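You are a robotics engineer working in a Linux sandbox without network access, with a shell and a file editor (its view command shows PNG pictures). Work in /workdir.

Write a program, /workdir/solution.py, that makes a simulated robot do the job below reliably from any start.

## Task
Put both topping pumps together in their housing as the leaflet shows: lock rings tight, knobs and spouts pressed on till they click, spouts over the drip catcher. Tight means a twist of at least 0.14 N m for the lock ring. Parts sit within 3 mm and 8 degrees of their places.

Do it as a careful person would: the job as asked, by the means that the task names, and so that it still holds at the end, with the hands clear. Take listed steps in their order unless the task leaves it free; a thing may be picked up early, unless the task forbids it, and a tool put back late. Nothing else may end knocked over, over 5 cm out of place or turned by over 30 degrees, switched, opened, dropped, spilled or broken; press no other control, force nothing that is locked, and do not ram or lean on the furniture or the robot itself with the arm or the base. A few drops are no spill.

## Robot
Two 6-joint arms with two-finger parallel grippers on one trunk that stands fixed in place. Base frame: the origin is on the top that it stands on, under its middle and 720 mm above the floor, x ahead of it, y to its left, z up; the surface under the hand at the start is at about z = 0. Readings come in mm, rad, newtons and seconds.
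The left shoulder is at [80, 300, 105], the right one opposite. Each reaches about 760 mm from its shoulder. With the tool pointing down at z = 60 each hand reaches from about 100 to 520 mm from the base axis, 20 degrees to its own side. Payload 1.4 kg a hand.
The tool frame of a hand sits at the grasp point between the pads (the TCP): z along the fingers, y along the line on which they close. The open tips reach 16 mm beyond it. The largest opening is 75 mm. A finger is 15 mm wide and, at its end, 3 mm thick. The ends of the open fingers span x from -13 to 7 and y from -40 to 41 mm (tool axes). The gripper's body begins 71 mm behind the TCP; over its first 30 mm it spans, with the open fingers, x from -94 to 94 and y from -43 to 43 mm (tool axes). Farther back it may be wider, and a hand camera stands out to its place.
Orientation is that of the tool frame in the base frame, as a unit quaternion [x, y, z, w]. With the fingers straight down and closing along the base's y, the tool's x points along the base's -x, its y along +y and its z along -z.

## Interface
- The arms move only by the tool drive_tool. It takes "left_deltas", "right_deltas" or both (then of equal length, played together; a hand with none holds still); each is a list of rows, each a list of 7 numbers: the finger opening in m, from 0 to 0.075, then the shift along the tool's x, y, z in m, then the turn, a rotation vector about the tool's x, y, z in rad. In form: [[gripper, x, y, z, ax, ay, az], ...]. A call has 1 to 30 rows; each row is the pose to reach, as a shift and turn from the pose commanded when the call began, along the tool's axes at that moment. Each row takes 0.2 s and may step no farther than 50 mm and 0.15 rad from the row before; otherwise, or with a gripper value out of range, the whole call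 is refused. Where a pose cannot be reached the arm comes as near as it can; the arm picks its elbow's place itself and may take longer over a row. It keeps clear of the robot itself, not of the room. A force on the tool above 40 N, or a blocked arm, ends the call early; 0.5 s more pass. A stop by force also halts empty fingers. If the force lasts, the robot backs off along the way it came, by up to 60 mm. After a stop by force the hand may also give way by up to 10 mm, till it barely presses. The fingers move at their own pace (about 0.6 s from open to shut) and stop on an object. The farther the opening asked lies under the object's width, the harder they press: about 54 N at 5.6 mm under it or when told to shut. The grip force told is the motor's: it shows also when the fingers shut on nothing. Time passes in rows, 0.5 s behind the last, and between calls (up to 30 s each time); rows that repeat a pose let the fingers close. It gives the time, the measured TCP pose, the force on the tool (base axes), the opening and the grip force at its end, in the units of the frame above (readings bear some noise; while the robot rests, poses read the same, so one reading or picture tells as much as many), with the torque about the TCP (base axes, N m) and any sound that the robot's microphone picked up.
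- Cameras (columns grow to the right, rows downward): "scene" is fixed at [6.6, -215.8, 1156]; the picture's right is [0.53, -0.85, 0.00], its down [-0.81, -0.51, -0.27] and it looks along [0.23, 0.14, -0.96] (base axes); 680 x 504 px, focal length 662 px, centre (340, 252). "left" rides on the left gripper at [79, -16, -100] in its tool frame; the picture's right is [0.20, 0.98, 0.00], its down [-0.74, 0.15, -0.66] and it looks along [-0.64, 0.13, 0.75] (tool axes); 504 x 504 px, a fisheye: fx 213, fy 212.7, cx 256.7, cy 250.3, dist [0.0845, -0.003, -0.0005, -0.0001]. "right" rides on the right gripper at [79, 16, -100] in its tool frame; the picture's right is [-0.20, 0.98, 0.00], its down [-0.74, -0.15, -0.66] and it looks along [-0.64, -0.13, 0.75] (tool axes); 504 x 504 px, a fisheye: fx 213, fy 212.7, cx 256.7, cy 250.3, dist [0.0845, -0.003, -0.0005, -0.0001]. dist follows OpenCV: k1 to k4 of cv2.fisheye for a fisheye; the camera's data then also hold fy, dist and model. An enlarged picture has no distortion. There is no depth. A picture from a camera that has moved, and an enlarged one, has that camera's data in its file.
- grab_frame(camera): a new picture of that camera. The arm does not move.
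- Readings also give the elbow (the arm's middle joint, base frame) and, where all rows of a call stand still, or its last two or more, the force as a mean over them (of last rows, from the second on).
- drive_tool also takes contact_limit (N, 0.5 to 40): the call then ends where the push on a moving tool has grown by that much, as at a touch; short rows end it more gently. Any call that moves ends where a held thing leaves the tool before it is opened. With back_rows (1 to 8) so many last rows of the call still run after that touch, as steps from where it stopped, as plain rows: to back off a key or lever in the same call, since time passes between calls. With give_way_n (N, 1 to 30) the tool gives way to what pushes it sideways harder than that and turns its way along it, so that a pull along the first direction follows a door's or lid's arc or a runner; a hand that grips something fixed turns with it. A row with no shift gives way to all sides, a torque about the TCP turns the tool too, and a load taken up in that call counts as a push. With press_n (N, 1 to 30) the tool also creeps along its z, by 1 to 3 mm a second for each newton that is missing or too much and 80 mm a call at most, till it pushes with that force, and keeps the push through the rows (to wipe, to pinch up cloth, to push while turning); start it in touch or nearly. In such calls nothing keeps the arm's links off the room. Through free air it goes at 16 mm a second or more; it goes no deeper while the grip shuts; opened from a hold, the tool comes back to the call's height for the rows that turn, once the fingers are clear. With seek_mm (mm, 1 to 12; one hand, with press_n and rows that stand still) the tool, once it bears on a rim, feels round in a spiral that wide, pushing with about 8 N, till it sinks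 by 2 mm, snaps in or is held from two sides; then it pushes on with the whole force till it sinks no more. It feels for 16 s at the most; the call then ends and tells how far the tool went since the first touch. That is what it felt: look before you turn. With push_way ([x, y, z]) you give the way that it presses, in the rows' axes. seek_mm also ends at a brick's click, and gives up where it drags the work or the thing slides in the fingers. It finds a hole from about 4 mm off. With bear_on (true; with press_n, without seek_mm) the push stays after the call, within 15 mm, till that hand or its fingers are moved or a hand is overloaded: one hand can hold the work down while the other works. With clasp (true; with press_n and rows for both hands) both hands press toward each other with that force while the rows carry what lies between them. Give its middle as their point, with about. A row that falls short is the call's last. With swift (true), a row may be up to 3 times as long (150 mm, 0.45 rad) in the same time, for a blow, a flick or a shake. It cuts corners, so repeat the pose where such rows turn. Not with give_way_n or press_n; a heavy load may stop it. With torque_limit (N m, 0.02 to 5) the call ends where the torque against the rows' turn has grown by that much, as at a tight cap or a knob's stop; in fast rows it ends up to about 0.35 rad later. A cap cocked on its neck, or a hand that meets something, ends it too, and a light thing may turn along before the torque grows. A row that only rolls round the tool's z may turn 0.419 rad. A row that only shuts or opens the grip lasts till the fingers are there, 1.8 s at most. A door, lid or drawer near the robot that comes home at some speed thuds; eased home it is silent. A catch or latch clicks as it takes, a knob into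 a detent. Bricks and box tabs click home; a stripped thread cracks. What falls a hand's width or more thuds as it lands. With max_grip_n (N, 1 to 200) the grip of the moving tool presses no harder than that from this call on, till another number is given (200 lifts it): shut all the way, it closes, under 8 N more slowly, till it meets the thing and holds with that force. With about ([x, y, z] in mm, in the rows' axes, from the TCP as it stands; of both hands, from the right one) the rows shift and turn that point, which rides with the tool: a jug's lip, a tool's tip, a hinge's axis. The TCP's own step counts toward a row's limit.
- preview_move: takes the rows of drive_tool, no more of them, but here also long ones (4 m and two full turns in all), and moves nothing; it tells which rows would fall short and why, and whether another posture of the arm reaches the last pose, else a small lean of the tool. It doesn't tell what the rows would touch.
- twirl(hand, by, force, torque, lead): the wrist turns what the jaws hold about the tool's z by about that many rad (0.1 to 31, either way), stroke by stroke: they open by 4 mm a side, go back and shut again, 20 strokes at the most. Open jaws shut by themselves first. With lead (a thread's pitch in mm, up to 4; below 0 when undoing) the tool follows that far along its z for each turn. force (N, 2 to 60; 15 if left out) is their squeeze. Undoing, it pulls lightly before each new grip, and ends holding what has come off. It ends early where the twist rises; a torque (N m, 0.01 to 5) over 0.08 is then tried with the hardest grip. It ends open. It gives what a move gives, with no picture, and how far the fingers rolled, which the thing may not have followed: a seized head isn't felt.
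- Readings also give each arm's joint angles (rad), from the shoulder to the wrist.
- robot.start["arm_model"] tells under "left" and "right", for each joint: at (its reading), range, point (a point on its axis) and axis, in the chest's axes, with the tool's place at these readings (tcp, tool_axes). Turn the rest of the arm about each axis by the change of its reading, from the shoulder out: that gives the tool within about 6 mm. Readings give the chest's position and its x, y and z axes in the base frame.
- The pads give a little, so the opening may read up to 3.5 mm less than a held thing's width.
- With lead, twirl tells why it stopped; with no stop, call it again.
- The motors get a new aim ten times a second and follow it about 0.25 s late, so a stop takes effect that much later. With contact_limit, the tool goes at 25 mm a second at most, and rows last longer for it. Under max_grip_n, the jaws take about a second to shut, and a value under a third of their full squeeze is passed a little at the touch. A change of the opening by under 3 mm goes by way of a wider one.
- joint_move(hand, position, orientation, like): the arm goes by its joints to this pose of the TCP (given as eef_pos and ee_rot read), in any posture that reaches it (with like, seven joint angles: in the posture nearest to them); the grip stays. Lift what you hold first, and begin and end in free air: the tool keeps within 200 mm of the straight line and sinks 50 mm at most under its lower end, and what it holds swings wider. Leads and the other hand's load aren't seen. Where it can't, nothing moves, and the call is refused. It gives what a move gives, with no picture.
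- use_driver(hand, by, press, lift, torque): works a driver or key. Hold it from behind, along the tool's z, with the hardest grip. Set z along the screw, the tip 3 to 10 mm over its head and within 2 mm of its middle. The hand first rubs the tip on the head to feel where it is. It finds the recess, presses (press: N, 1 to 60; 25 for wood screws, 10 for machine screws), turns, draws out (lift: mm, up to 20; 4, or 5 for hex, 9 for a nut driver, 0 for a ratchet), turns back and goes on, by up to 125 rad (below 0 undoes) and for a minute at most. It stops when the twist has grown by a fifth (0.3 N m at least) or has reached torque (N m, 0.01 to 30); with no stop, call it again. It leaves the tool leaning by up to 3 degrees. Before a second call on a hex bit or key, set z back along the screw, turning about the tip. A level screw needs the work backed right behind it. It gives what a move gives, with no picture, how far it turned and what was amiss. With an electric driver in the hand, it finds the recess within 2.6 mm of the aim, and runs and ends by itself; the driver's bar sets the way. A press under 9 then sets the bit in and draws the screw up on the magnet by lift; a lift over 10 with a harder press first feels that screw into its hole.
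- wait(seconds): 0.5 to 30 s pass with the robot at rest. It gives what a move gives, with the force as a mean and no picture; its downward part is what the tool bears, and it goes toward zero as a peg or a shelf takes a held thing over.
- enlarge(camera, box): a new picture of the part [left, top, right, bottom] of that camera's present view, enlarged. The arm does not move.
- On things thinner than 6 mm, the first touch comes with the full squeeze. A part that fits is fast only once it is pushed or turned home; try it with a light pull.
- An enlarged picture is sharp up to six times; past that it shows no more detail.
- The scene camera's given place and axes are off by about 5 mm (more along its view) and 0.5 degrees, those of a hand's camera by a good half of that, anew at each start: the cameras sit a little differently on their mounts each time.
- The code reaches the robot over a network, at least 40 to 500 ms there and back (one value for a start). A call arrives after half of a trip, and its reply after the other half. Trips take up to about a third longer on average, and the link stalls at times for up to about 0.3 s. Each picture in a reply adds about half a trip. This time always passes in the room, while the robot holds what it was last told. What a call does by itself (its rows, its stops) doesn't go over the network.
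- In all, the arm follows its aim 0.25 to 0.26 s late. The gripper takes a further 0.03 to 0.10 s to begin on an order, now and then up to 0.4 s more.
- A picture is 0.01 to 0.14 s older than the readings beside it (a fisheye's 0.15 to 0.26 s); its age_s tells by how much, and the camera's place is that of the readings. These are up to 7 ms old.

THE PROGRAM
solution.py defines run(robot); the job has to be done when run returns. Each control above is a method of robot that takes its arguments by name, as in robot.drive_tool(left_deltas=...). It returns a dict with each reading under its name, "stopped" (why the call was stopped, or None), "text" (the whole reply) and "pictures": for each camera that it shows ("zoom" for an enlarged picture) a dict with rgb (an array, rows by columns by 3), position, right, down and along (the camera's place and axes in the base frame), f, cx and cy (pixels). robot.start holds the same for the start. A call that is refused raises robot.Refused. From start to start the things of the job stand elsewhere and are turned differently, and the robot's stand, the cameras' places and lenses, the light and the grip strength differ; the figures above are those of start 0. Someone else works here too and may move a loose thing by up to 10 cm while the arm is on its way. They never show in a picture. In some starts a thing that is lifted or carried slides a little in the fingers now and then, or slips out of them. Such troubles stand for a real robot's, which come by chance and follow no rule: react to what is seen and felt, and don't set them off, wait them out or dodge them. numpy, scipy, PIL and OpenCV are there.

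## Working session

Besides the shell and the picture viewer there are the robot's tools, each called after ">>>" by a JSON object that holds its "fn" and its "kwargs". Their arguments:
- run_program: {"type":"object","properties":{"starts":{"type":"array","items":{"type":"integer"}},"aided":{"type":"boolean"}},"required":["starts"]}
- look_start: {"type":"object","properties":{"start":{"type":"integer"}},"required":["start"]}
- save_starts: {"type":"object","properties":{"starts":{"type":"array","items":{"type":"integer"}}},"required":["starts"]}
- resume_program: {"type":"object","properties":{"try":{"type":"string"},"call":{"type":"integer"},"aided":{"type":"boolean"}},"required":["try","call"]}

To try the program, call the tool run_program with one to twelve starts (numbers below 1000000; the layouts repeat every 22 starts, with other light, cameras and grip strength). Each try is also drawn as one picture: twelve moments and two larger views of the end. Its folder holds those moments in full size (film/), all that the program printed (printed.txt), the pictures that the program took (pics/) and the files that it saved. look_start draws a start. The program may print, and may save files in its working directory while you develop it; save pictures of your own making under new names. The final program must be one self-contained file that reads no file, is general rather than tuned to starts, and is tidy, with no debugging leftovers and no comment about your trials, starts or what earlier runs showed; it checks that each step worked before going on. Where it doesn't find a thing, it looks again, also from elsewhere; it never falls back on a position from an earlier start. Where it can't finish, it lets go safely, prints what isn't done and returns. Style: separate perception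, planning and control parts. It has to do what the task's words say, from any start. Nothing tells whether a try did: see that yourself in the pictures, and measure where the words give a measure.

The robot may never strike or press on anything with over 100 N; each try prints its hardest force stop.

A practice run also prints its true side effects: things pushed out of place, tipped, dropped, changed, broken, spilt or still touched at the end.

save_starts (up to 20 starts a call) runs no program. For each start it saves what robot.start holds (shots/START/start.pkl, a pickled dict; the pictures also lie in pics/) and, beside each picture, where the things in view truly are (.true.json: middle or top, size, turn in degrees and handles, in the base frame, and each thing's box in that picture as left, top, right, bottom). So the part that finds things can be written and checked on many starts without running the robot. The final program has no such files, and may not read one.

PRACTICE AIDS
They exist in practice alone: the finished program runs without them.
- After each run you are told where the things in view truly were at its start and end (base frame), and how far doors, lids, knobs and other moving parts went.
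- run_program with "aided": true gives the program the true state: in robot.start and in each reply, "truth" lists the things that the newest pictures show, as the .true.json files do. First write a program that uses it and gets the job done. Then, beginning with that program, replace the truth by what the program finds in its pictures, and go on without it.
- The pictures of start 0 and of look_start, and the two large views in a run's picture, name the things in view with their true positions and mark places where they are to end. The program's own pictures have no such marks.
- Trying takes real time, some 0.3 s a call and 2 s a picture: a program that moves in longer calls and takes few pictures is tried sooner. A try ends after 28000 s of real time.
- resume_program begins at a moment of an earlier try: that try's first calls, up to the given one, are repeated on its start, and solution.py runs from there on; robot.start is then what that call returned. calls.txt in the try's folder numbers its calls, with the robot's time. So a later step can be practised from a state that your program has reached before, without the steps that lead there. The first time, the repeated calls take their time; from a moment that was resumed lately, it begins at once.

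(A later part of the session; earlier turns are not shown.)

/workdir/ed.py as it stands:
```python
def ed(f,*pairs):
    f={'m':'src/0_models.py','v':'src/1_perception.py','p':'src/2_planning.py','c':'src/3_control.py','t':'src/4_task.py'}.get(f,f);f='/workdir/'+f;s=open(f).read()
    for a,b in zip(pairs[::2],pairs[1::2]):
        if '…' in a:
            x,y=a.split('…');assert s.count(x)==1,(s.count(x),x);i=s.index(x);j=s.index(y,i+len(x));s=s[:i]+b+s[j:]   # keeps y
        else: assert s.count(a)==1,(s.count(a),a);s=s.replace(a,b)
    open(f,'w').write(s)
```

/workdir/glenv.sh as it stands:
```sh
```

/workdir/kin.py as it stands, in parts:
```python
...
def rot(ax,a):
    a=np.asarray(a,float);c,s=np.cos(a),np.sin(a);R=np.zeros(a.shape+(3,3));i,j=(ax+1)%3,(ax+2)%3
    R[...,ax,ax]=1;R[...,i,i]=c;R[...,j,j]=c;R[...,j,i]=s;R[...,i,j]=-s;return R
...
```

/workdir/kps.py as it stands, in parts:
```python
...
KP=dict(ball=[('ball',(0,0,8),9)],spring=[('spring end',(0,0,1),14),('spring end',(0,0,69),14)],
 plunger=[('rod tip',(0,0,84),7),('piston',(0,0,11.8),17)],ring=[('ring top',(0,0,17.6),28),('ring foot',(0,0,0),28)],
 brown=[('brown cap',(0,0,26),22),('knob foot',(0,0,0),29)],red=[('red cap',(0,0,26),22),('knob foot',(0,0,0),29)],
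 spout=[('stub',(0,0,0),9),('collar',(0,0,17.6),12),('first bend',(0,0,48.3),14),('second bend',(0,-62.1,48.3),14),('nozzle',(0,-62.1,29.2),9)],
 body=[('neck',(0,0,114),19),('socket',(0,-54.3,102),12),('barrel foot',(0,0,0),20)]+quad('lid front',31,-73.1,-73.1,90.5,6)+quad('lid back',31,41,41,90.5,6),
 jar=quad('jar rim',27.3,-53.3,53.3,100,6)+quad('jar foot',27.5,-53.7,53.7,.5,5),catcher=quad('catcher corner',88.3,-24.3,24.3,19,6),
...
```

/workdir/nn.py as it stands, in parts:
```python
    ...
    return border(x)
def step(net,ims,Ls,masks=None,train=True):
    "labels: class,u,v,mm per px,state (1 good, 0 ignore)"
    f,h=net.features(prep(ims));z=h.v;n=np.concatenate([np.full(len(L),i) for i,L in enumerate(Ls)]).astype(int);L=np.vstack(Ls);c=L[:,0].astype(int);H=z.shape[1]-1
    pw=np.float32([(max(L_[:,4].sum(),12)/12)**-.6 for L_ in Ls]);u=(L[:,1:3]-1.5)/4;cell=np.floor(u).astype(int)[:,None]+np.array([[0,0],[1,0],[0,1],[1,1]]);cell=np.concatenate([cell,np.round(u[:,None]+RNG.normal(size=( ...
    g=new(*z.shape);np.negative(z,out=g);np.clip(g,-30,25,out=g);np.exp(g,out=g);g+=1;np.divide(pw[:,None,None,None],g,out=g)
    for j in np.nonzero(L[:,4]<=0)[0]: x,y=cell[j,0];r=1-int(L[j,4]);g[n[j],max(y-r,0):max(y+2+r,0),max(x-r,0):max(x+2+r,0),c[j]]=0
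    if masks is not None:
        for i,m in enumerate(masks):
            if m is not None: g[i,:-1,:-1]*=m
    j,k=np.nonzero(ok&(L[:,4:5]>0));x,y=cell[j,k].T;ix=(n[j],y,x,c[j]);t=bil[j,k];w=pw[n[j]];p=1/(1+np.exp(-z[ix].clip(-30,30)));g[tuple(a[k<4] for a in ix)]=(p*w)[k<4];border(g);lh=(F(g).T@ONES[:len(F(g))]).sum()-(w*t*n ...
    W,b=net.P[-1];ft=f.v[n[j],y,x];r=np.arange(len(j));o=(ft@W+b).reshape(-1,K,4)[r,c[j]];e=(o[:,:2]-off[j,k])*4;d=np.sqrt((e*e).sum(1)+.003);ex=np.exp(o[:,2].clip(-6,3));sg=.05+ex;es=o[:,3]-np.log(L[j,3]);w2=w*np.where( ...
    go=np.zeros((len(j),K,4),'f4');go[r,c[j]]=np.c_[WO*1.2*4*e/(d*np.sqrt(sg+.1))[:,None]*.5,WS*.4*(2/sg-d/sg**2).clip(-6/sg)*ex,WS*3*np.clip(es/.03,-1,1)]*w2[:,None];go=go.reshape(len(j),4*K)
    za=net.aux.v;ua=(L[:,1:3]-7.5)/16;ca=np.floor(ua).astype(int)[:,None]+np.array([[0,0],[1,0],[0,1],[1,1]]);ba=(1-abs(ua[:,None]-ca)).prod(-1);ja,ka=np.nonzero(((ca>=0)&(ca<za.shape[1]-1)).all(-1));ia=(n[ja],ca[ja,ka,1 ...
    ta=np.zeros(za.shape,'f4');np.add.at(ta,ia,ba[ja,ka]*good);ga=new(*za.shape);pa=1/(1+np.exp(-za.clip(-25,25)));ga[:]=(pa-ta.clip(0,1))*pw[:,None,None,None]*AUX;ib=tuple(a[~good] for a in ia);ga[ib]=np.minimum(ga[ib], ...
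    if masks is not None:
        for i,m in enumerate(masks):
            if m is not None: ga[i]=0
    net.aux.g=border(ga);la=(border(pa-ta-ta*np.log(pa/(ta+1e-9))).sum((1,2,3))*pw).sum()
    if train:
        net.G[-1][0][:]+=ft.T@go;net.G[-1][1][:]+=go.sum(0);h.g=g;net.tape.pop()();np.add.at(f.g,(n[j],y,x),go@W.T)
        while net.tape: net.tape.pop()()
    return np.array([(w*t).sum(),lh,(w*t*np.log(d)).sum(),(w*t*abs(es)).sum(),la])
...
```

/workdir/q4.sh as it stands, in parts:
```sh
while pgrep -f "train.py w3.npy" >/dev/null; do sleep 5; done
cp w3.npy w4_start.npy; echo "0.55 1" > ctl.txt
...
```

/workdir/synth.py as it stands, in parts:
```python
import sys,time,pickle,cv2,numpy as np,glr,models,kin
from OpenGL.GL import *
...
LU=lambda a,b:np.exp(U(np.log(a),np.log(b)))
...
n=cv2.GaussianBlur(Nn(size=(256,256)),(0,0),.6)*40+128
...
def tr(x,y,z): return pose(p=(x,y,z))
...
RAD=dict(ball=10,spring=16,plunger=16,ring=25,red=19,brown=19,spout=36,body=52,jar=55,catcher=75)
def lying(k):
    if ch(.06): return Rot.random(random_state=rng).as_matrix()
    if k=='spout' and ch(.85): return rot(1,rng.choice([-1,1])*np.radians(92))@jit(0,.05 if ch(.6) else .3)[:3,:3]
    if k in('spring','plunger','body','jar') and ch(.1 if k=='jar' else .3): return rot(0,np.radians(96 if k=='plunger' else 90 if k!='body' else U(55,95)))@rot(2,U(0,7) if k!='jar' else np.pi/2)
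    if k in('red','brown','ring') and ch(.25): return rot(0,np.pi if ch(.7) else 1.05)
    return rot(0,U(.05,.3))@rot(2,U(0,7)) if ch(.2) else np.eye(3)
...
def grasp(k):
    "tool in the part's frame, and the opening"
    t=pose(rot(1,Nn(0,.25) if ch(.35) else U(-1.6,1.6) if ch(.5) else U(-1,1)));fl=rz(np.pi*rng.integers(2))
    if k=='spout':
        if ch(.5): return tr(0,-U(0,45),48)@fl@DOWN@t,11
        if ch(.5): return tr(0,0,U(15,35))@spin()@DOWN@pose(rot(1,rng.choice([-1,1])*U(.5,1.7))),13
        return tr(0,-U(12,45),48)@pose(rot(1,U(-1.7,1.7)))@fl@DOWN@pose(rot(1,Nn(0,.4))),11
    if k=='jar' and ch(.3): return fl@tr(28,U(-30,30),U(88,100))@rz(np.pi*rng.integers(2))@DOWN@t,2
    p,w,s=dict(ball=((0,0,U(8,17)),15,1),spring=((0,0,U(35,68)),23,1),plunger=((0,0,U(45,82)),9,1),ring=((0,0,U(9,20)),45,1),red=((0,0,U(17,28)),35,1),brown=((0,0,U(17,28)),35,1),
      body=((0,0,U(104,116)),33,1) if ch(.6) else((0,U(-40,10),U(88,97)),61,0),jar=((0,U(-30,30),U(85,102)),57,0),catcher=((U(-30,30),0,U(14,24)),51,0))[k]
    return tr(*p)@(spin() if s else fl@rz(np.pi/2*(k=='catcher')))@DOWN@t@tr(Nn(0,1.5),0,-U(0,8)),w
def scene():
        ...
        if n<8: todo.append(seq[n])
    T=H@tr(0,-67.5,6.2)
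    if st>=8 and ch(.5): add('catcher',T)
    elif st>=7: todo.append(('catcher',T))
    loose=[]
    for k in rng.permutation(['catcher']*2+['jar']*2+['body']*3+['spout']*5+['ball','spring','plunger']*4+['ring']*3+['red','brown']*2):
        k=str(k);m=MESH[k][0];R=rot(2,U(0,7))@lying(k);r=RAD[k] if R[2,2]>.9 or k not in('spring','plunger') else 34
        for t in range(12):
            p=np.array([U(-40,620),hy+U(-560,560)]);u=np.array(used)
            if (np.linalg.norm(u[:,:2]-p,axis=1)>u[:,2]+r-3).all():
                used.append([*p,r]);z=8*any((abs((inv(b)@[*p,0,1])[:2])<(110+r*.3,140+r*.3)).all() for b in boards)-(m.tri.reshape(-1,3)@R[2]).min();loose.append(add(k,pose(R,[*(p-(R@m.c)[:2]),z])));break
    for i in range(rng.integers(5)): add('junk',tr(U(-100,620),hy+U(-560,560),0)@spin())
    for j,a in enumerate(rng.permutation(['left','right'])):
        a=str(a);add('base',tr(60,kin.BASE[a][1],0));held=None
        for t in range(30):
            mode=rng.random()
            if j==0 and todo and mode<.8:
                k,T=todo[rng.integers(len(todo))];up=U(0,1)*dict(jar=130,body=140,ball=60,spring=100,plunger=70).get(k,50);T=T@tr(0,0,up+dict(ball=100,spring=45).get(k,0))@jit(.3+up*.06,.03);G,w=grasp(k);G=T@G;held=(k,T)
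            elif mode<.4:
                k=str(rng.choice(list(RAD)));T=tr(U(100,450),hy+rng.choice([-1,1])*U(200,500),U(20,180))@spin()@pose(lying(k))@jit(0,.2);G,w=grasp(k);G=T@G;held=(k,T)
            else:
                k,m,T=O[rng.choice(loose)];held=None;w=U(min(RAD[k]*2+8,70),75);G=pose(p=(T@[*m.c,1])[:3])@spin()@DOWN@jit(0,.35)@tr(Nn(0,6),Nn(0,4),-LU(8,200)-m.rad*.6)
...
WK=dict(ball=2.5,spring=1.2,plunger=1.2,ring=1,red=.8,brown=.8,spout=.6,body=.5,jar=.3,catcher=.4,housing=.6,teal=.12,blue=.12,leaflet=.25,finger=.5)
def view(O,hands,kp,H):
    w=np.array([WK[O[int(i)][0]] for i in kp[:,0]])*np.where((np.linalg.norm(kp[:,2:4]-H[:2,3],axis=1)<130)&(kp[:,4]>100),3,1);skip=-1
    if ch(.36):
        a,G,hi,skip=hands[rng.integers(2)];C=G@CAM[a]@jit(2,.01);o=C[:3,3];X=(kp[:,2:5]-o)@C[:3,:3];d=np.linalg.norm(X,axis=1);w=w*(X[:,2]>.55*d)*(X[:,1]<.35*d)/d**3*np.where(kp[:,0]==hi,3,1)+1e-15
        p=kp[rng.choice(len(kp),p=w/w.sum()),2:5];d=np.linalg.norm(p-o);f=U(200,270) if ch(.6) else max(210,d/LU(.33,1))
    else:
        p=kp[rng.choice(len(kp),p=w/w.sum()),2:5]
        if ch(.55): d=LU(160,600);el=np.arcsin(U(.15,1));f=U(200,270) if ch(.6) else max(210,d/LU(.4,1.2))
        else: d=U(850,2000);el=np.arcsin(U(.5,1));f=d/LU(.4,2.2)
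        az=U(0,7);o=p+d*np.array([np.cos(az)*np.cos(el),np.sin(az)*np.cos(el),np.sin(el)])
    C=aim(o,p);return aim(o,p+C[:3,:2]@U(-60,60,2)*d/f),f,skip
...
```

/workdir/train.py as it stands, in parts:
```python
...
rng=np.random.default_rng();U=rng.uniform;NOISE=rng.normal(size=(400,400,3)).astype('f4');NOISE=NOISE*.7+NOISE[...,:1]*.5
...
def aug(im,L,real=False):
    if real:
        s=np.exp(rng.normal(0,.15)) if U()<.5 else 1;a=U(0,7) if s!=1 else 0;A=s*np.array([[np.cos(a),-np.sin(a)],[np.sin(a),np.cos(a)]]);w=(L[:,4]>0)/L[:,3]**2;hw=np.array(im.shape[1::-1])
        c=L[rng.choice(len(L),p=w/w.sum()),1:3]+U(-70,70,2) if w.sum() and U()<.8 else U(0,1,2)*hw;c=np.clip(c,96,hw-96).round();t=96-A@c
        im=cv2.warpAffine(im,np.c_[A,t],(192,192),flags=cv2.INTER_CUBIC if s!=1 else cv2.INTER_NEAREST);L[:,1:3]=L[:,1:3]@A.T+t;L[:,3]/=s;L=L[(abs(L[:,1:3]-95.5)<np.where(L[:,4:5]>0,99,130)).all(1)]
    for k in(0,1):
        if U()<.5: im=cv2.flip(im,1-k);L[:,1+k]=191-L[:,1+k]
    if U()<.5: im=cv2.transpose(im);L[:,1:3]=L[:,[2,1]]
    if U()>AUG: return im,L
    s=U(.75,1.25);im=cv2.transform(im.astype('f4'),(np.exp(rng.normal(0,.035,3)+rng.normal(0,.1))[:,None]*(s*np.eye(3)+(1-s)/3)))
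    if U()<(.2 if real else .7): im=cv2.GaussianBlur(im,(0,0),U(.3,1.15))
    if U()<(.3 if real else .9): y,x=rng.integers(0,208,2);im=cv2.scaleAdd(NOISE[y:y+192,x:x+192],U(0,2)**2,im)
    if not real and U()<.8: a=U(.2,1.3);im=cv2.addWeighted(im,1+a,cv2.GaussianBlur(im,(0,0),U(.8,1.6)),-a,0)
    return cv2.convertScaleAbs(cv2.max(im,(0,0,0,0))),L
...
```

```bash
cd /workdir; cat ed.py; cat > e.py <<'EOF'
from ed import ed
ed('synth.py',
"import sys,time,pickle","import os,sys,time,pickle",
"def lying(k):\n    if ch(.06)","CLOSE=int(os.environ.get('CLOSE',0))\ndef lying(k):\n    if CLOSE and k=='spout' and ch(.3): return rot(1,Nn(0,.5))@rot(0,U(-.2,.6))\n    if CLOSE and k in('spring','plunger') and ch(.25): return rot(0,U(1.1,1.75))@rot(2,U(0,7))\n    if ch(.06)",
"            p=np.array([U(-40,620),hy+U(-560,560)]);u=np.array(used)\n",
"""            p=np.array([U(-40,620),hy+U(-560,560)]);u=np.array(used)
            if CLOSE and RAD[k]<40 and ch(.45):
                q=rng.random();b=rng.integers(2)
                if q<.2: a=U(0,7);p=np.array([60,300*(2*b-1)])+(55+r)*U(1,1.2)*np.array([np.cos(a),np.sin(a)])
                else: n_,s_,_=KP[('blue','teal')[b]][rng.integers(4,10)];p=(boards[b]@[*s_,1])[:2]+Nn(0,r*.7+8,2)
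""",
"def view(O,hands,kp,H):","if CLOSE: WK=dict(ball=1.8,spring=2,plunger=1.8,ring=.9,red=.7,brown=.7,spout=.9,body=.25,jar=.08,catcher=.15,housing=.1,teal=.02,blue=.02,leaflet=.02,finger=.15)\nFISH=.35 if CLOSE else .6\ndef view(O,hands,kp,H):",
"f=U(200,270) if ch(.6) else max(210,d/LU(.33,1))","f=U(200,270) if ch(FISH) else max(210,d/LU(.4,1))",
"if ch(.55): d=LU(160,600);el=np.arcsin(U(.15,1));f=U(200,270) if ch(.6) else max(210,d/LU(.4,1.2))","if ch(.6): d=LU(160,600);el=np.arcsin(U(.1,1));f=U(200,270) if ch(FISH) else max(210,d/LU(.42,1.1))",
"f=d/LU(.4,2.2)","f=d/LU(.45,1.3 if CLOSE else 2.2)",
"@tr(Nn(0,1.5),0,-U(0,8)),w","@tr(Nn(0,3 if ch(.2) else 1.5),0,-U(0,8)-U(0,14)*ch(.15)),w")
ed('nn.py',
"def step(net,ims,Ls","CW=np.full(K,.45,'f4');CW[:14]=1.7;CW[[1,2,3,9,10,11,12,13]]=2;CW[14:16]=1.3;CW[16:22]=1;CW[22:27]=.7;CW[39]=.7\ndef step(net,ims,Ls",
"np.divide(pw[:,None,None,None],g,out=g)","cw=CW if train else 0*CW+1;np.divide((pw[:,None]*cw)[:,None,None],g,out=g)",
"w=pw[n[j]];p=","w=pw[n[j]]*cw[c[j]];p=")
ed('train.py',"w=(L[:,4]>0)/L[:,3]**2;","w=(L[:,4]>0)/L[:,3]**2*nn.CW[L[:,0].astype(int)]**2;")
EOF
python3 e.py; . ./glenv.sh; CLOSE=1 python3 synth.py 900 24
```

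```text
def ed(f,*pairs):
    f={'m':'src/0_models.py','v':'src/1_perception.py','p':'src/2_planning.py','c':'src/3_control.py','t':'src/4_task.py'}.get(f,f);f='/workdir/'+f;s=open(f).read()
    for a,b in zip(pairs[::2],pairs[1::2]):
        if '…' in a:
            x,y=a.split('…');assert s.count(x)==1,(s.count(x),x);i=s.index(x);j=s.index(y,i+len(x));s=s[:i]+b+s[j:]   # keeps y
        else: assert s.count(a)==1,(s.count(a),a);s=s.replace(a,b)
    open(f,'w').write(s)
0.05651752485169304
```

View /tmp/m.png

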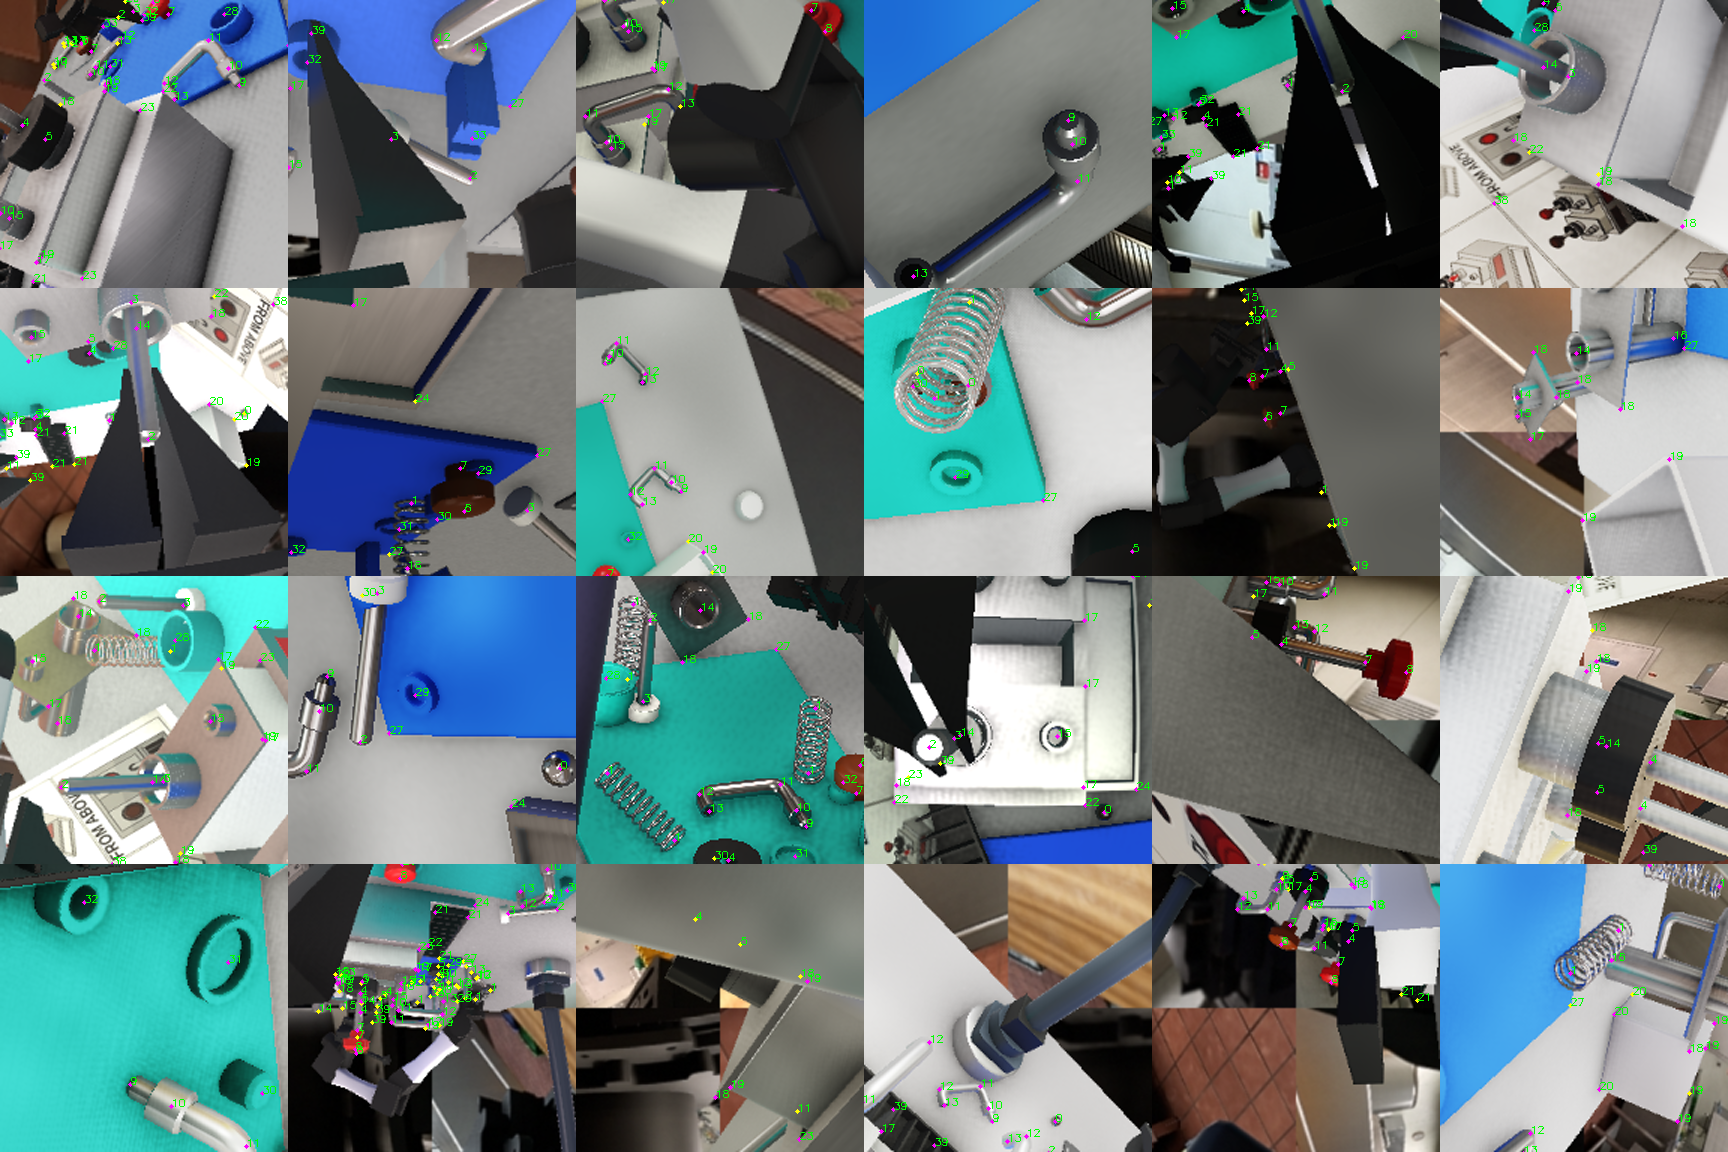

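```bash
cd /workdir; pkill -f train.py; sleep 1; cp w4.npy w5_start.npy; cp ema.npy ema_c.npy; (. ./glenv.sh; CLOSE=1 python3 bg.py synth.log 'python3 synth.py 901 80000'); echo "0.5 1" > ctl.txt; OPENBLAS_NUM_THREADS=1 WO=1.3 WS=.6 NB=6 python3 bg.py train5.log 'python3 train.py w5.npy 26000 0.00075 2 w5_start.npy'; cat bg.py; cat src/4_task.py
```

```text
12534
12536
import subprocess,sys,os
os.environ.update(OPENBLAS_NUM_THREADS='1',LP_NUM_THREADS='0')
print(subprocess.Popen(['bash','-c',sys.argv[2]],stdout=open(sys.argv[1],'w'),stderr=subprocess.STDOUT,stdin=subprocess.DEVNULL,start_new_session=True,preexec_fn=lambda:os.nice(15)).pid)


# ======================================================================================================
# TASK
# ======================================================================================================

ASIDE = [-1.5, 0.0, 1.0, 1.45, 0.0, 0.0]
SURVEY = [[-0.07, -0.01, 1.77, 1.16, -0.61, 1.78], [-1.15, -0.2, 1.86, 1.09, -0.43, 1.75],
          [-1.64, -0.44, 2.12, 1.41, -0.74, 1.26], [-1.6, -0.41, 1.96, 1.47, -0.25, 1.79],
          [0.75, -0.43, 1.84, 1.46, 0.02, 1.52], [0.36, 0.4, 1.13, 1.32, 0.33, -1.24],
          [0.82, -0.19, 1.81, 1.36, 0.46, -1.55], [-0.2, 0.09, 1.71, 1.18, 0.52, -1.74],
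          [-1.03, -0.46, 1.92, 1.47, 0.22, -1.47]]
ASIDES = (0j, 0j, 1.8 + 0j, -0.9 + 1.6j, -0.9 - 1.6j, -3 + 0j, 1.5 + 2.6j, 1.5 - 2.6j)
CAUGHT = 4.5   # a part that stays this far over its aim has caught on something


class Handler:
    """Looking, taking and letting go."""

    def __init__(self, robot):
        self.rig = Rig(robot)
        self.world = World({hand: self.rig.mount(hand) for hand in HANDS})
        self.random = np.random.default_rng(1)

    @property
    def held(self):
        return next((thing for thing in self.world.things if thing.hand), None)

    def load(self, hand):
        return self.held if self.held and self.held.hand == hand else None

    def tool(self, hand):
        return self.world.cameras[hand].links(self.rig.joints(hand))[-1]

    def space(self, hand):
        return Space(self.world, hand, [self.rig.joints(OTHER[hand])])

    def joints_for(self, hand, tools):
        joints = self.world.cameras[hand].solve(tools)
        if (joint_room(hand, joints) < -0.02).any():
            raise Setback("the place is out of reach")
        return joints

    # ---- Moving

    def travel(self, hand, goal):
        """Goes to a posture round all that is in the way. Tells whether there was a way."""
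        start, load = self.rig.joints(hand), self.load(hand)
        if abs(goal - start).max() < 0.02:
            return True
        space, opening = self.space(hand), load.width if load else self.rig.opening[hand]
        path = space.path(start, goal, opening, load, self.random)
        if path is not None:
            path = divided(path, 12)[1:]
            speeds = np.interp(space.clearance(path, opening, load), [4, 15, space.FAR], [60, 100, 200 if load else 240])
            self.rig.move({hand: path}, speeds, HANDLING[load.kind].weight if load else 0.0)
        return path is not None

    def travel_to(self, hand, tool):
        """Travels to a tool pose, sending the other arm aside if it is in the way."""
        goal, other = self.joints_for(hand, tool), OTHER[hand]
        apart = least_gap(self.space(hand).balls(goal, FULL_OPENING, self.load(hand)),
                          self.space(other).balls(self.rig.joints(other), FULL_OPENING))
        if (apart > 20 or self.load(other)) and self.travel(hand, goal):
            return
        if not (self.travel(other, mirrored(other, ASIDE)) and self.travel(hand, goal)):
            if load := self.load(hand):
                load.failed_grasps += (inv(load.in_hand),)
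            raise Setback("there is no clear way")

    def reach(self, hand, *tools, speed=80, free=True):
        """Goes through tool poses in straight lines."""
        line, load = [self.tool(hand)], self.load(hand)
        for tool in tools:
            line += list(nudged(line[-1], np.outer(np.arange(1, 9) / 8, step_between(line[-1], tool))))
        weight = HANDLING[load.kind].weight if load else 0.0
        self.rig.move({hand: self.joints_for(hand, np.array(line[1:]))}, speed, weight, free)

    def back_off(self, hand):
        """Leaves along the fingers, or lifts a held part, as far as the arm can."""
        tool, ways = self.tool(hand), np.linspace(0, STAND_OFF, 9)
        tools = shift(z=ways) @ tool if self.load(hand) else tool @ shift(z=-ways)
        joints = self.world.cameras[hand].solve(tools)
        joints = joints[:1 + np.cumprod(joint_room(hand, joints[1:]) > 0).sum()]
        gaps = self.space(hand).clearance(joints, self.rig.width(hand), self.load(hand))
        gaps = gaps[np.cumprod(gaps > min(0, gaps[0]) - 2) > 0]
        if farthest := np.argmax(gaps.clip(None, 12) + 0.1 * np.arange(len(gaps))):
            self.reach(hand, tools[farthest])

    # ---- Looking

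    def view(self, camera, box=None):
        picture = self.rig.picture(camera, box)
        if camera == "scene":
            return self.world.add_view(camera, picture)
        opening = None if self.rig.opening[camera] < 15 else self.rig.width(camera)
        return self.world.add_view(camera, picture, self.rig.joints(camera), opening)

    def close_up(self, camera, point):
        """A list with an enlarged view of a point, if the camera has it in sight."""
        if camera == "scene":
            pose = camera_pose(self.rig.robot.start["pictures"][camera])
        else:
            pose = self.tool(camera) @ self.world.cameras[camera].mount
        box = self.rig.box_around(camera, carry(inv(pose), point[None])[0], 270)
        return [self.view(camera, box)] if box else []

    def look(self, hand, point=None, closely=False):
        """Takes the hand's view and, of a point, enlarged views with the other cameras, and updates the world."""
        self.world.remember(keep=5)
        cameras = [] if point is None else ["scene", OTHER[hand], hand][:2 + closely]
        views = [view for camera in cameras for view in self.close_up(camera, point)] + [self.view(hand)]
        self.world.adjust()
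        if part := self.held:
            tool = self.tool(part.hand)
            self.world.follow(part, views, [(tool @ grip, gripped(tool, grip)) for grip in slips(part.in_hand)])
            part.in_hand = inv(tool) @ part.pose
        if self.world.revise(views):
            self.world.adjust()
        return views

    def scan(self):
        """The scene camera's view of the table, in enlarged tiles."""
        picture = self.rig.robot.start["pictures"]["scene"]
        table = np.mgrid[-40:621:60, -800:641:60, 0:101:100].reshape(3, -1).T
        pixels = pixels_of(picture, carry(inv(camera_pose(picture)), table))
        size = np.array(picture["rgb"].shape[1::-1])
        corners = [size * (x, y) for x in (0, 0.32, 0.64) for y in (0, 0.32, 0.64)]
        return [self.view("scene", np.r_[corner, corner + 0.36 * size].astype(int).tolist()) for corner in corners
                if (abs(pixels - corner - 0.18 * size) < 0.16 * size).all(1).any()]

    def survey(self):
        """Finds the things and calibrates the arms, from postures above everything on the table."""
        world, rig = self.world, self.rig
        rig.move({hand: [np.r_[rig.joints(hand)[0], 0.1, 1.1, 1.45, 0, rig.joints(hand)[5]], mirrored(hand, ASIDE)]
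                  for hand in HANDS}, 200)
        world.discover(self.scan())
        world.adjust()
        for posture in SURVEY:
            rig.move({hand: [mirrored(hand, posture)] for hand in HANDS}, 220)
            for hand in HANDS:
                self.view(hand)
            world.adjust()
            world.discover(world.views, [kind for kind, shape in SHAPES.items() if shape.flat])
        for _ in range(2):
            for view in world.views:
                world.register(view)
            world.adjust(4)
            for thing in list(world.things):
                world.forget(thing)
            world.discover(world.views)
            world.adjust(4)

    def inspect(self, point):
        """Looks at a point with a free hand, from a new side."""
        postures, free = {hand: self.rig.joints(hand) for hand in HANDS}, [hand for hand in HANDS if not self.load(hand)]
        for hand, goal in plan_looks(self.world, postures, free, point, self.random):
            if self.travel(hand, goal):
                return self.look(hand, point, closely=True)
        return []

    def search(self, kind, hints):
        """Looks for a missing thing: where there are hints first, then all over the table. Tells whether it was found."""
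        grid = np.mgrid[80:541:230, -690:571:210, 10:11].reshape(3, -1).T
        points, known = [*hints, *hints, None, *self.random.permutation(grid), None], len(self.world.all(kind))
        while points and len(self.world.all(kind)) == known:
            point = points.pop(0)
            if self.scan() if point is None else self.inspect(point):
                self.world.discover([view for view in self.world.views if view.number >= self.world.last_loss])
                fresh = [spot for spot in self.world.hints(kind) if all(norm(spot - hint) > 70 for hint in hints)]
                hints, points = hints + fresh[:1], fresh[:1] * 2 + points
        return len(self.world.all(kind)) > known

    def post_watcher(self, hand, tools, point, anew=False):
        """Sets the other hand where it sees a point and leaves room for this one's tool poses."""
        other = OTHER[hand]
        postures = [self.rig.joints(hand), *self.joints_for(hand, np.array(tools))]
        choices = plan_watch(self.world, other, self.rig.joints(other), postures, point, self.random, anew)
        any(self.travel(other, goal) for goal in [*choices, mirrored(other, ASIDE)])

    # ---- Taking and letting go

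    def approach(self, move):
        """Brings the open fingers round a part, by sight."""
        part, hand, planned = move.part, move.hand, move.take
        part.failed_takes += (planned,)   # until it has worked
        self.rig.opening[hand] = Space(self.world, hand).roomiest_opening(planned, move.grasp["width"])
        self.travel_to(hand, planned @ shift(z=-STAND_OFF))
        unseen = all(support_for(part, self.look(hand, point, closely=True)) < 0.4 for point in (None, part.middle))
        if unseen and not (part.fitted or part.hand):
            if all(support_for(part, self.inspect(part.middle)) < 0.4 for _ in range(2)):
                self.world.forget(part)
                self.search(part.kind, [part.middle])
            raise Setback(f"the {part.kind} wasn't seen where it had been")
        for nearness in (2, 4, 5):
            if not close_to(move.take, planned, 7, 0.15):
                part.failed_takes = part.failed_takes[:-1]
                raise Setback(f"the {part.kind} doesn't lie as planned")
            self.reach(hand, move.take @ shift(z=0.8 * (inv(move.take) @ self.tool(hand))[Z, 3]), move.take)
            if not close_to(self.tool(hand), move.take, 6, 0.1):
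                break
            self.look(hand)
            if close_to(self.tool(hand), move.take, nearness, 0.025 * nearness):
                return
        self.back_off(hand)
        self.disturbed(part, hand)
        raise Setback(f"the fingers didn't get round the {part.kind}")

    def disturbed(self, part, hand):
        """Looks anew for a part that the fingers may have pushed."""
        self.world.remember()
        self.world.loosen(part, spread=part.belief and ADRIFT)
        self.look(hand, part.middle)

    def take(self, move):
        part, hand, width = move.part, move.hand, move.grasp["width"]
        self.approach(move)
        self.world.remember()
        opening = self.rig.opening[hand]
        if not max(0.4, width - 5) < self.rig.grip(hand, HANDLING[part.kind].squeeze) < width + 5.5:
            self.rig.open(hand, opening)
            self.back_off(hand)
            self.disturbed(part, hand)
            raise Setback(f"the fingers missed the {part.kind}")
        if giver := part.hand:
            self.rig.open(giver, opening_for(self.rig.width(giver) + 8))
        self.world.loosen(part)
        part.failed_takes = ()
        amiss = to_step(inv(self.tool(hand)) @ move.take) * [1, 0, 1, 0, 1, 0]   # the pads set the rest right
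        part.hand, part.in_hand, part.width = hand, to_pose(amiss) @ inv(move.grasp["pose"]), self.rig.width(hand)
        if giver:
            self.reach(giver, self.tool(giver) @ shift(z=-STAND_OFF))
        elif part.lift:
            x, y, z = way_out(part)
            self.reach(hand, *shift(x, y, [0, z]) @ self.tool(hand))
            part.lift = LIFT

    def let_go(self, part):
        hand = part.hand
        self.world.remember()
        self.rig.relax(hand)
        part.pose, part.hand = self.tool(hand) @ part.in_hand, None
        self.rig.open(hand, Space(self.world, hand).roomiest_opening(self.tool(hand), part.width + 1))
        self.world.loosen(part)

    def align(self, move, height):
        """Brings the held part, by sight, right over its place."""
        part, hand = move.part, move.hand
        for _ in range(4):
            self.look(hand, move.place.mouth, closely=part.shape.radius < 60)
            if not close_to(inv(part.in_hand), move.grasp["pose"], 6, 0.15):
                raise Setback(f"the {part.kind} slid in the fingers")
            wanted = shift(z=height) @ move.give
            if close_to(part.pose, wanted @ part.in_hand, 3.5, 0.05):
                return
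            if not close_to(self.tool(hand), wanted, 25, 0.3):
                raise Setback("the place has moved")
            self.reach(hand, wanted)

    def height(self, move):
        """How far the held part is over its place."""
        return self.tool(move.hand)[Z, 3] - move.give[Z, 3]

    def lower(self, move, height, depth, aside=0j, feel=False):
        """Lowers the held part between two heights over its place. Gives how far it fell short."""
        hand, gate = move.hand, max(depth, height - 20)
        self.align(move, height)
        self.reach(hand, *shift(aside.real, aside.imag, [height, gate]) @ move.give, speed=25, free=False)
        if feel and self.height(move) > gate + CAUGHT:
            self.rig.seek(hand, -self.tool(hand)[Z, :3])
            aside = complex(*(self.tool(hand) - move.give)[:2, 3])
        if gate > depth and self.height(move) < gate + CAUGHT:
            self.reach(hand, shift(aside.real, aside.imag, depth) @ move.give, speed=50, free=False)
        return self.height(move) - depth

    def withdraw(self, move, height):
        self.reach(move.hand, shift(z=height - self.height(move)) @ self.tool(move.hand))

    def insert(self, move, height, depth, feel_from=len(ASIDES)):
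        """Lowers the held part into or onto something. Where it catches, it is tried a little aside and watched
        from elsewhere, and from a given attempt on it feels round for the hole."""
        for attempt, aside in enumerate(ASIDES):
            if self.lower(move, height, depth, aside, feel=attempt >= feel_from) < CAUGHT or self.rig.heard("snap"):
                return
            self.withdraw(move, height)
            if attempt % 3 == 2:
                self.post_watcher(move.hand, [move.give, self.tool(move.hand)], move.place.mouth, anew=True)
< truncated lines 294-367 >
...d.all(step.base)[0]
        x, y, z = step.seat
        return Place(shift(side * x, y, z + step.drop), step.stops[0] - step.drop, base)

    def assemble(self):
        self.survey()
        for kind, hints in [(kind, self.world.hints(kind)) for kind in self.world.missing()]:
            if kind in self.world.missing():
                self.search(kind, hints)
        for count, step in enumerate(STEPS + [SPOUTS], 1):   # the catcher passes the spouts, so they are checked again
            while any(map(self.open_sides, STEPS[:count])):
                self.persist(step.kind, self.make_move)
            for side in step.sides:
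                if finish := {"ring": self.tighten, "spout": self.point_spout}.get(step.kind):
                    self.persist(step.kind, finish, step, side)
                self.done.add((step.kind, side))

    def persist(self, kind, action, *subject):
        """Repeats an action, with ever less berth, until it tells that it is through."""
        spent, upset = 0, False
        while spent < (self.PATIENCE if self.setbacks < 5 * self.PATIENCE or kind == "hands" else 0):
            try:
                if upset:
                    self.recover()
                if action(*subject, daring=min(spent // 2, 3)):
                    return
                spent, upset = spent + 0.5, False
            except Setback as setback:
                print(f"{kind}: {setback}")
                spent, upset, self.setbacks = spent + 1, True, self.setbacks + 1
        raise Setback(f"too many setbacks with the {kind}")

    def make_move(self, daring):
        """Brings a part of the first open step to its place, or nearer to it. Tells whether it is there."""
        step = next(filter(self.open_sides, STEPS))
        if self.held and self.held.kind != step.kind:
            self.put_aside(daring)
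        for kind in (step.base, step.kind):
            if not [thing for thing in self.world.all(kind) if kind == step.base or not thing.fitted]:
                if not self.search(kind, self.world.hints(kind)):
                    raise Setback(f"the {kind} wasn't found")
        parts = [self.held] if self.held else [part for part in self.world.all(step.kind) if not part.fitted]
        places = {self.place(step, side): side for side in self.open_sides(step)}
        move = plan_move(self.world, parts, list(places), self.random)
        if not move:
            self.inspect(parts[self.random.integers(len(parts))].middle)
            raise Setback("no grasp was found")
        taking = [] if self.held else [move.take @ shift(z=-STAND_OFF), move.take]
        self.post_watcher(move.hand, [*taking, move.give, shift(z=move.place.rise) @ move.give], move.place.mouth)
        if not self.held:
            self.take(move)
        if move.place in places:
            self.put_in(step, move, places[move.place])
        elif move.place.next_grasp is None:
            self.set_down(move)
        else:
            self.hand_over(move)
        return move.place in places

    def put_in(self, step, move, side):
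        part, hand = move.part, move.hand
        self.travel_to(hand, shift(z=move.place.rise) @ move.give)
        try:
            {"jar": self.slip_in, "catcher": self.slip_in, "ring": self.thread_on}.get(step.kind, self.push_in)(step, move)
        except Setback:
            self.check_seat(BODIES, side, self.look(hand, move.place.mouth))
            raise
        self.let_go(part)
        part.fitted, part.lift = True, 0.0 if step.clicks or step.kind == "ring" else move.place.rise
        self.fitted[step.kind, side] = part
        self.world.forget(part)
        self.reckon_fitted()
        self.back_off(hand)
        views = self.look(hand, move.place.mouth)
        for checked in {step.kind: step, BODIES.kind: BODIES}.values():
            self.check_seat(checked, side, views)

    def reckon_fitted(self):
        """All that is in the housing may have shifted a little; what has just gone in is expected at its seat."""
        self.world.loosen(self.world.all("housing")[0])
        for step in STEPS:
            for side in set(step.sides) - set(self.open_sides(step)):
                part, seat = self.fitted[step.kind, side], self.seat(step, side)
                if part not in self.world.things:
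                    part.pose = seat
                    self.world.admit(part)
                elif step.kind in ("jar", "body"):
                    part.pose = rigid((levelling(part.pose[:3, Z]) @ part.pose)[:3, :3], [*part.pose[:2, 3], seat[Z, 3]])
                self.world.loosen(part, spread=SEATED)

    def push_in(self, step, move):
        stops = [stop - step.drop for stop in step.stops]
        for height, depth in zip(stops, stops[1:] + [0 if step.drop or step.clicks else -1.5]):
            self.insert(move, height, depth, step.feel_from)
        if step.clicks:
            self.press_home(move)

    def slip_in(self, step, move):
        """Lowers a part with one corner leading, and lets the housing's walls guide it."""
        hand, place, space = move.hand, move.place, Space(self.world, move.hand)
        corner, legs = LEAD_INS[step.kind]
        corners = [(x, y) for x in (-1, 1) for y in (-1, 1) if x * place.offset[X, 3] >= 0]

        def tools(leg, signs):
            x, y, z, dip_x, dip_y = (np.array(leg) * [*signs, 1, *signs]).T
            pivot = place.pose @ shift(*np.multiply(corner, signs))
            return pivot @ shift(x, y, z) @ turn(X, -dip_y) @ turn(Y, dip_x) @ inv(pivot) @ move.give

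        def ease(signs):
            joints = space.model.solve(tools(legs[0] + legs[1], signs))
            room = joint_room(hand, joints).min()
            return min(room, (space.clearances(joints, move.part.width) + np.c_[[8, 3]]).min() / 150) if room > 0 else room

        for signs in sorted(corners, key=ease, reverse=True)[:2] * 2:
            self.align(move, place.rise)
            if ease(signs) < 0:
                continue
            for leg in legs:
                way = tools(leg, signs)
                self.reach(hand, *way, speed=30, free=False)
                if self.tool(hand)[Z, 3] > way[-1, Z, 3] + CAUGHT + (place.rise - leg[-1][Z]) / 40:
                    break
            else:
                return
            self.withdraw(move, place.rise)
        move.part.failed_grasps += (inv(move.part.in_hand),)
        raise Setback("it didn't go in")

    def thread_on(self, step, move):
        """Brings a ring over the rod and onto the neck. Once there it takes the thread and must not rise again."""
        plunger = min(self.world.all("plunger"), key=lambda thing: norm(thing.middle - move.place.mouth))
        self.insert(replace(move, place=Place(shift(z=66), base=plunger)), 26, -19, feel_from=2)
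        self.lower(move, step.stops[1], -1.5, feel=True)

    def press_home(self, move):
        """Presses the held part down, ever harder while it is seen to be in line, till it clicks."""
        part, hand = move.part, move.hand
        for force in (5, 9, 14, 20, None):
            if self.rig.heard("snap", "click"):
                return
            if force != 5:
                self.look(hand, move.place.mouth)
            in_line = shift(z=self.height(move)) @ move.give
            if not close_to(self.tool(hand) @ part.in_hand, in_line @ part.in_hand, 6, 0.2):
                break
            if not force:
                self.let_go(part)   # it stays where it is, for a new grip
                self.world.loosen(part, spread=ADRIFT)
                part.lift = move.place.rise
            elif self.rig.push(hand, self.joints_for(hand, in_line), force) and not self.rig.heard("snap", "click"):
                break
        part.failed_grasps += (inv(part.in_hand),)
        self.rig.relax(hand)
        self.back_off(hand)
        raise Setback("it didn't click")

    def seat(self, step, side):
        return shift(z=-step.drop) @ self.place(step, side).pose

    def check_seat(self, step, side, views):
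        """Looks whether a part sits where it should. If it is twice seen elsewhere, it counts as loose again."""
        if not (part := self.fitted.get((step.kind, side))):
            return
        for needed in (1.0, 2.0):
            pose = self.world.astray(part, self.seat(step, side), step.play, views, needed)
            if pose is None:
                return
            if needed < 2:
                views = views + self.inspect(pose[:3, 3])
        nearby = norm((pose - self.seat(step, side))[:3, 3]) < 12 + 0.9 * part.shape.radius and lean(pose) < 0.5
        if part.lift or not nearby:
            del self.fitted[step.kind, side]
            part.fitted, part.lift = False, part.lift if nearby else LIFT
            self.world.loosen(part, pose, nearby and ADRIFT)
            for (kind, its_side), rider in self.fitted.items():
                if step is BODIES and its_side == side and kind != "jar":
                    self.world.forget(rider)
            raise Setback(f"the {part.kind} doesn't sit in its place")

    def point_spout(self, step, side, daring):
        """Looks where a spout points, and swivels it if that isn't straight over the tray."""
        spout, place = self.fitted["spout", side], replace(self.place(step, side), rise=0.0)
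        self.world.remember()
        self.world.loosen(spout, spread=SWIVELLING)
        views = []
        while len(views) < 12 and (new_views := self.inspect(spout.middle)):
            views += new_views
            guesses = [(spout.pose @ turn(Z, yaw), near_to(place.pose, SWIVELLING)) for yaw in (0, 0.5, -0.5, 1, -1)]
            if self.world.follow(spout, views, guesses)[-2:].sum() > 1.2:   # the marks at the nozzle
                break
        else:
            raise Setback("the spout wasn't seen well")
        if abs(step_between(spout.pose, place.pose)[3 + Z]) < 0.075 + 0.015 * daring:
            return True
        if not (move := plan_touch_up(self.world, spout, place, daring)):
            raise Setback("no grasp was found")
        self.post_watcher(move.hand, [move.take, move.give], spout.middle)
        self.take(move)
        try:
            self.reach(move.hand, move.give, speed=25, free=False)
        finally:
            self.let_go(spout)
            self.world.loosen(spout, spread=SWIVELLING)
        self.back_off(move.hand)
        return False

    def tighten(self, _, side, daring):
        """Screws a ring on, stroke by stroke, till a fresh grip can't turn it any more."""
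        ring = self.fitted["ring", side]
        if not (stroke := plan_stroke(self.world, ring, daring)):
            raise Setback("there is no room to turn it")
        hand, arc, entry = stroke
        self.post_watcher(hand, ring.pose @ arc[::4], ring.middle)
        self.rig.opening[hand] = opening_for(RING_WIDTH)
        self.travel_to(hand, ring.pose @ arc[entry] @ shift(z=-STAND_OFF))
        self.look(hand)
        halfway = shift(z=105 + (self.fitted["body", side].pose - ring.pose)[Z, 3]) @ ring.pose
        self.reach(hand, halfway @ arc[entry])
        joints, proofs, resisted = self.joints_for(hand, halfway @ arc), 0, ring.screwed > 0
        self.world.remember()
        self.world.loosen(ring, halfway, SCREWED)
        for _ in range(24):
            spinning = ring.screwed > 1.4 * THREAD   # then it lies on the neck without having taken the thread
            turned, resisted = self.stroke(hand, joints, TWIST, short=resisted, feel=spinning)
            ring.screwed = ring.screwed * (resisted or not spinning) + turned
            proofs = proofs + 1 if resisted and turned < 0.5 else 0
            if proofs == 2:
                if ring.screwed > 0.7 * THREAD:
                    break
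                ring.screwed, proofs = max(0, ring.screwed - self.stroke(hand, joints[::-1], 1.0)[0]), 0   # cocked
        self.swing(hand, joints, entry)
        self.back_off(hand)
        if proofs < 2:
            raise Setback("it didn't get tight")
        return True

    def progress(self, hand, joints):
        """Which of these postures the hand has."""
        return norm(joints - self.rig.joints(hand), axis=1).argmin()

    def swing(self, hand, joints, goal):
        """Takes the open hand along an arc of postures to one of them."""
        now = self.progress(hand, joints)
        self.rig.move({hand: joints[np.linspace(now, goal, abs(now - goal) + 1).round().astype(int)]}, 240)

    def stroke(self, hand, joints, twist, short=False, feel=False):
        """Turns a ring along an arc of postures. Gives how far it went, and whether the twist stopped it.

        A short stroke ends before fingers that slip on a tight ring could roll off it."""
        self.swing(hand, joints, 0)
        way, stopped = joints[:6] if short else joints, "the fingers missed it"
        if abs(self.rig.grip(hand, 200) - RING_WIDTH) < 6:
            if feel:
                self.rig.seek(hand, -self.tool(hand)[Z, :3])
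            stopped = self.rig.follow({hand: way + joint_give(hand, way, -3 * UP)}, 180, rest=1, torque_limit=twist)
        self.rig.relax(hand)
        self.rig.open(hand, opening_for(RING_WIDTH))
        if stopped and "torque" not in stopped:
            raise Setback(stopped)
        return self.progress(hand, joints) * ARC_STEP, bool(stopped)

    def recover(self):
        """Gets clear after a setback, and looks for a part that has slipped."""
        part = self.held
        if part and (self.rig.slipped or self.rig.width(part.hand) < 0.4 * part.width):
            hand, part.hand = part.hand, None
            self.world.forget(part)
            self.rig.open(hand, opening_for(part.width))
            self.back_off(hand)
            self.search(part.kind, [self.tool(hand)[:3, 3] * [1, 1, 0.1]])
        for hand in HANDS:
            if Space(self.world, hand).clearance(self.rig.joints(hand)[None], self.rig.width(hand))[0] < 8:
                self.back_off(hand)

    def put_aside(self, daring):
        if not (move := plan_set_down(self.world, self.held, self.random, 2 * daring, as_held=daring > 1)):
            raise Setback("there is no room to set it down")
        self.set_down(move)

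    def clear_hands(self, daring):
        """Sets down what is held and takes both hands away."""
        if self.held:
            self.put_aside(daring)
        return all([self.travel(hand, mirrored(hand, ASIDE)) for hand in HANDS * 2][2:])


def run(robot):
    job = Assembly(robot)
    for stage in (job.assemble, lambda: job.persist("hands", job.clear_hands)):
        try:
            job.recover()
            stage()
        except Setback as setback:
            print(f"Stopped: {setback}.")
    undone = [("left ", "", "right ")[side + 1] + step.kind for step in STEPS for side in step.sides
              if (step.kind, side) not in job.done]
    print("Not done: " + ", ".join(undone) if undone else "Both pumps are put together.")
```

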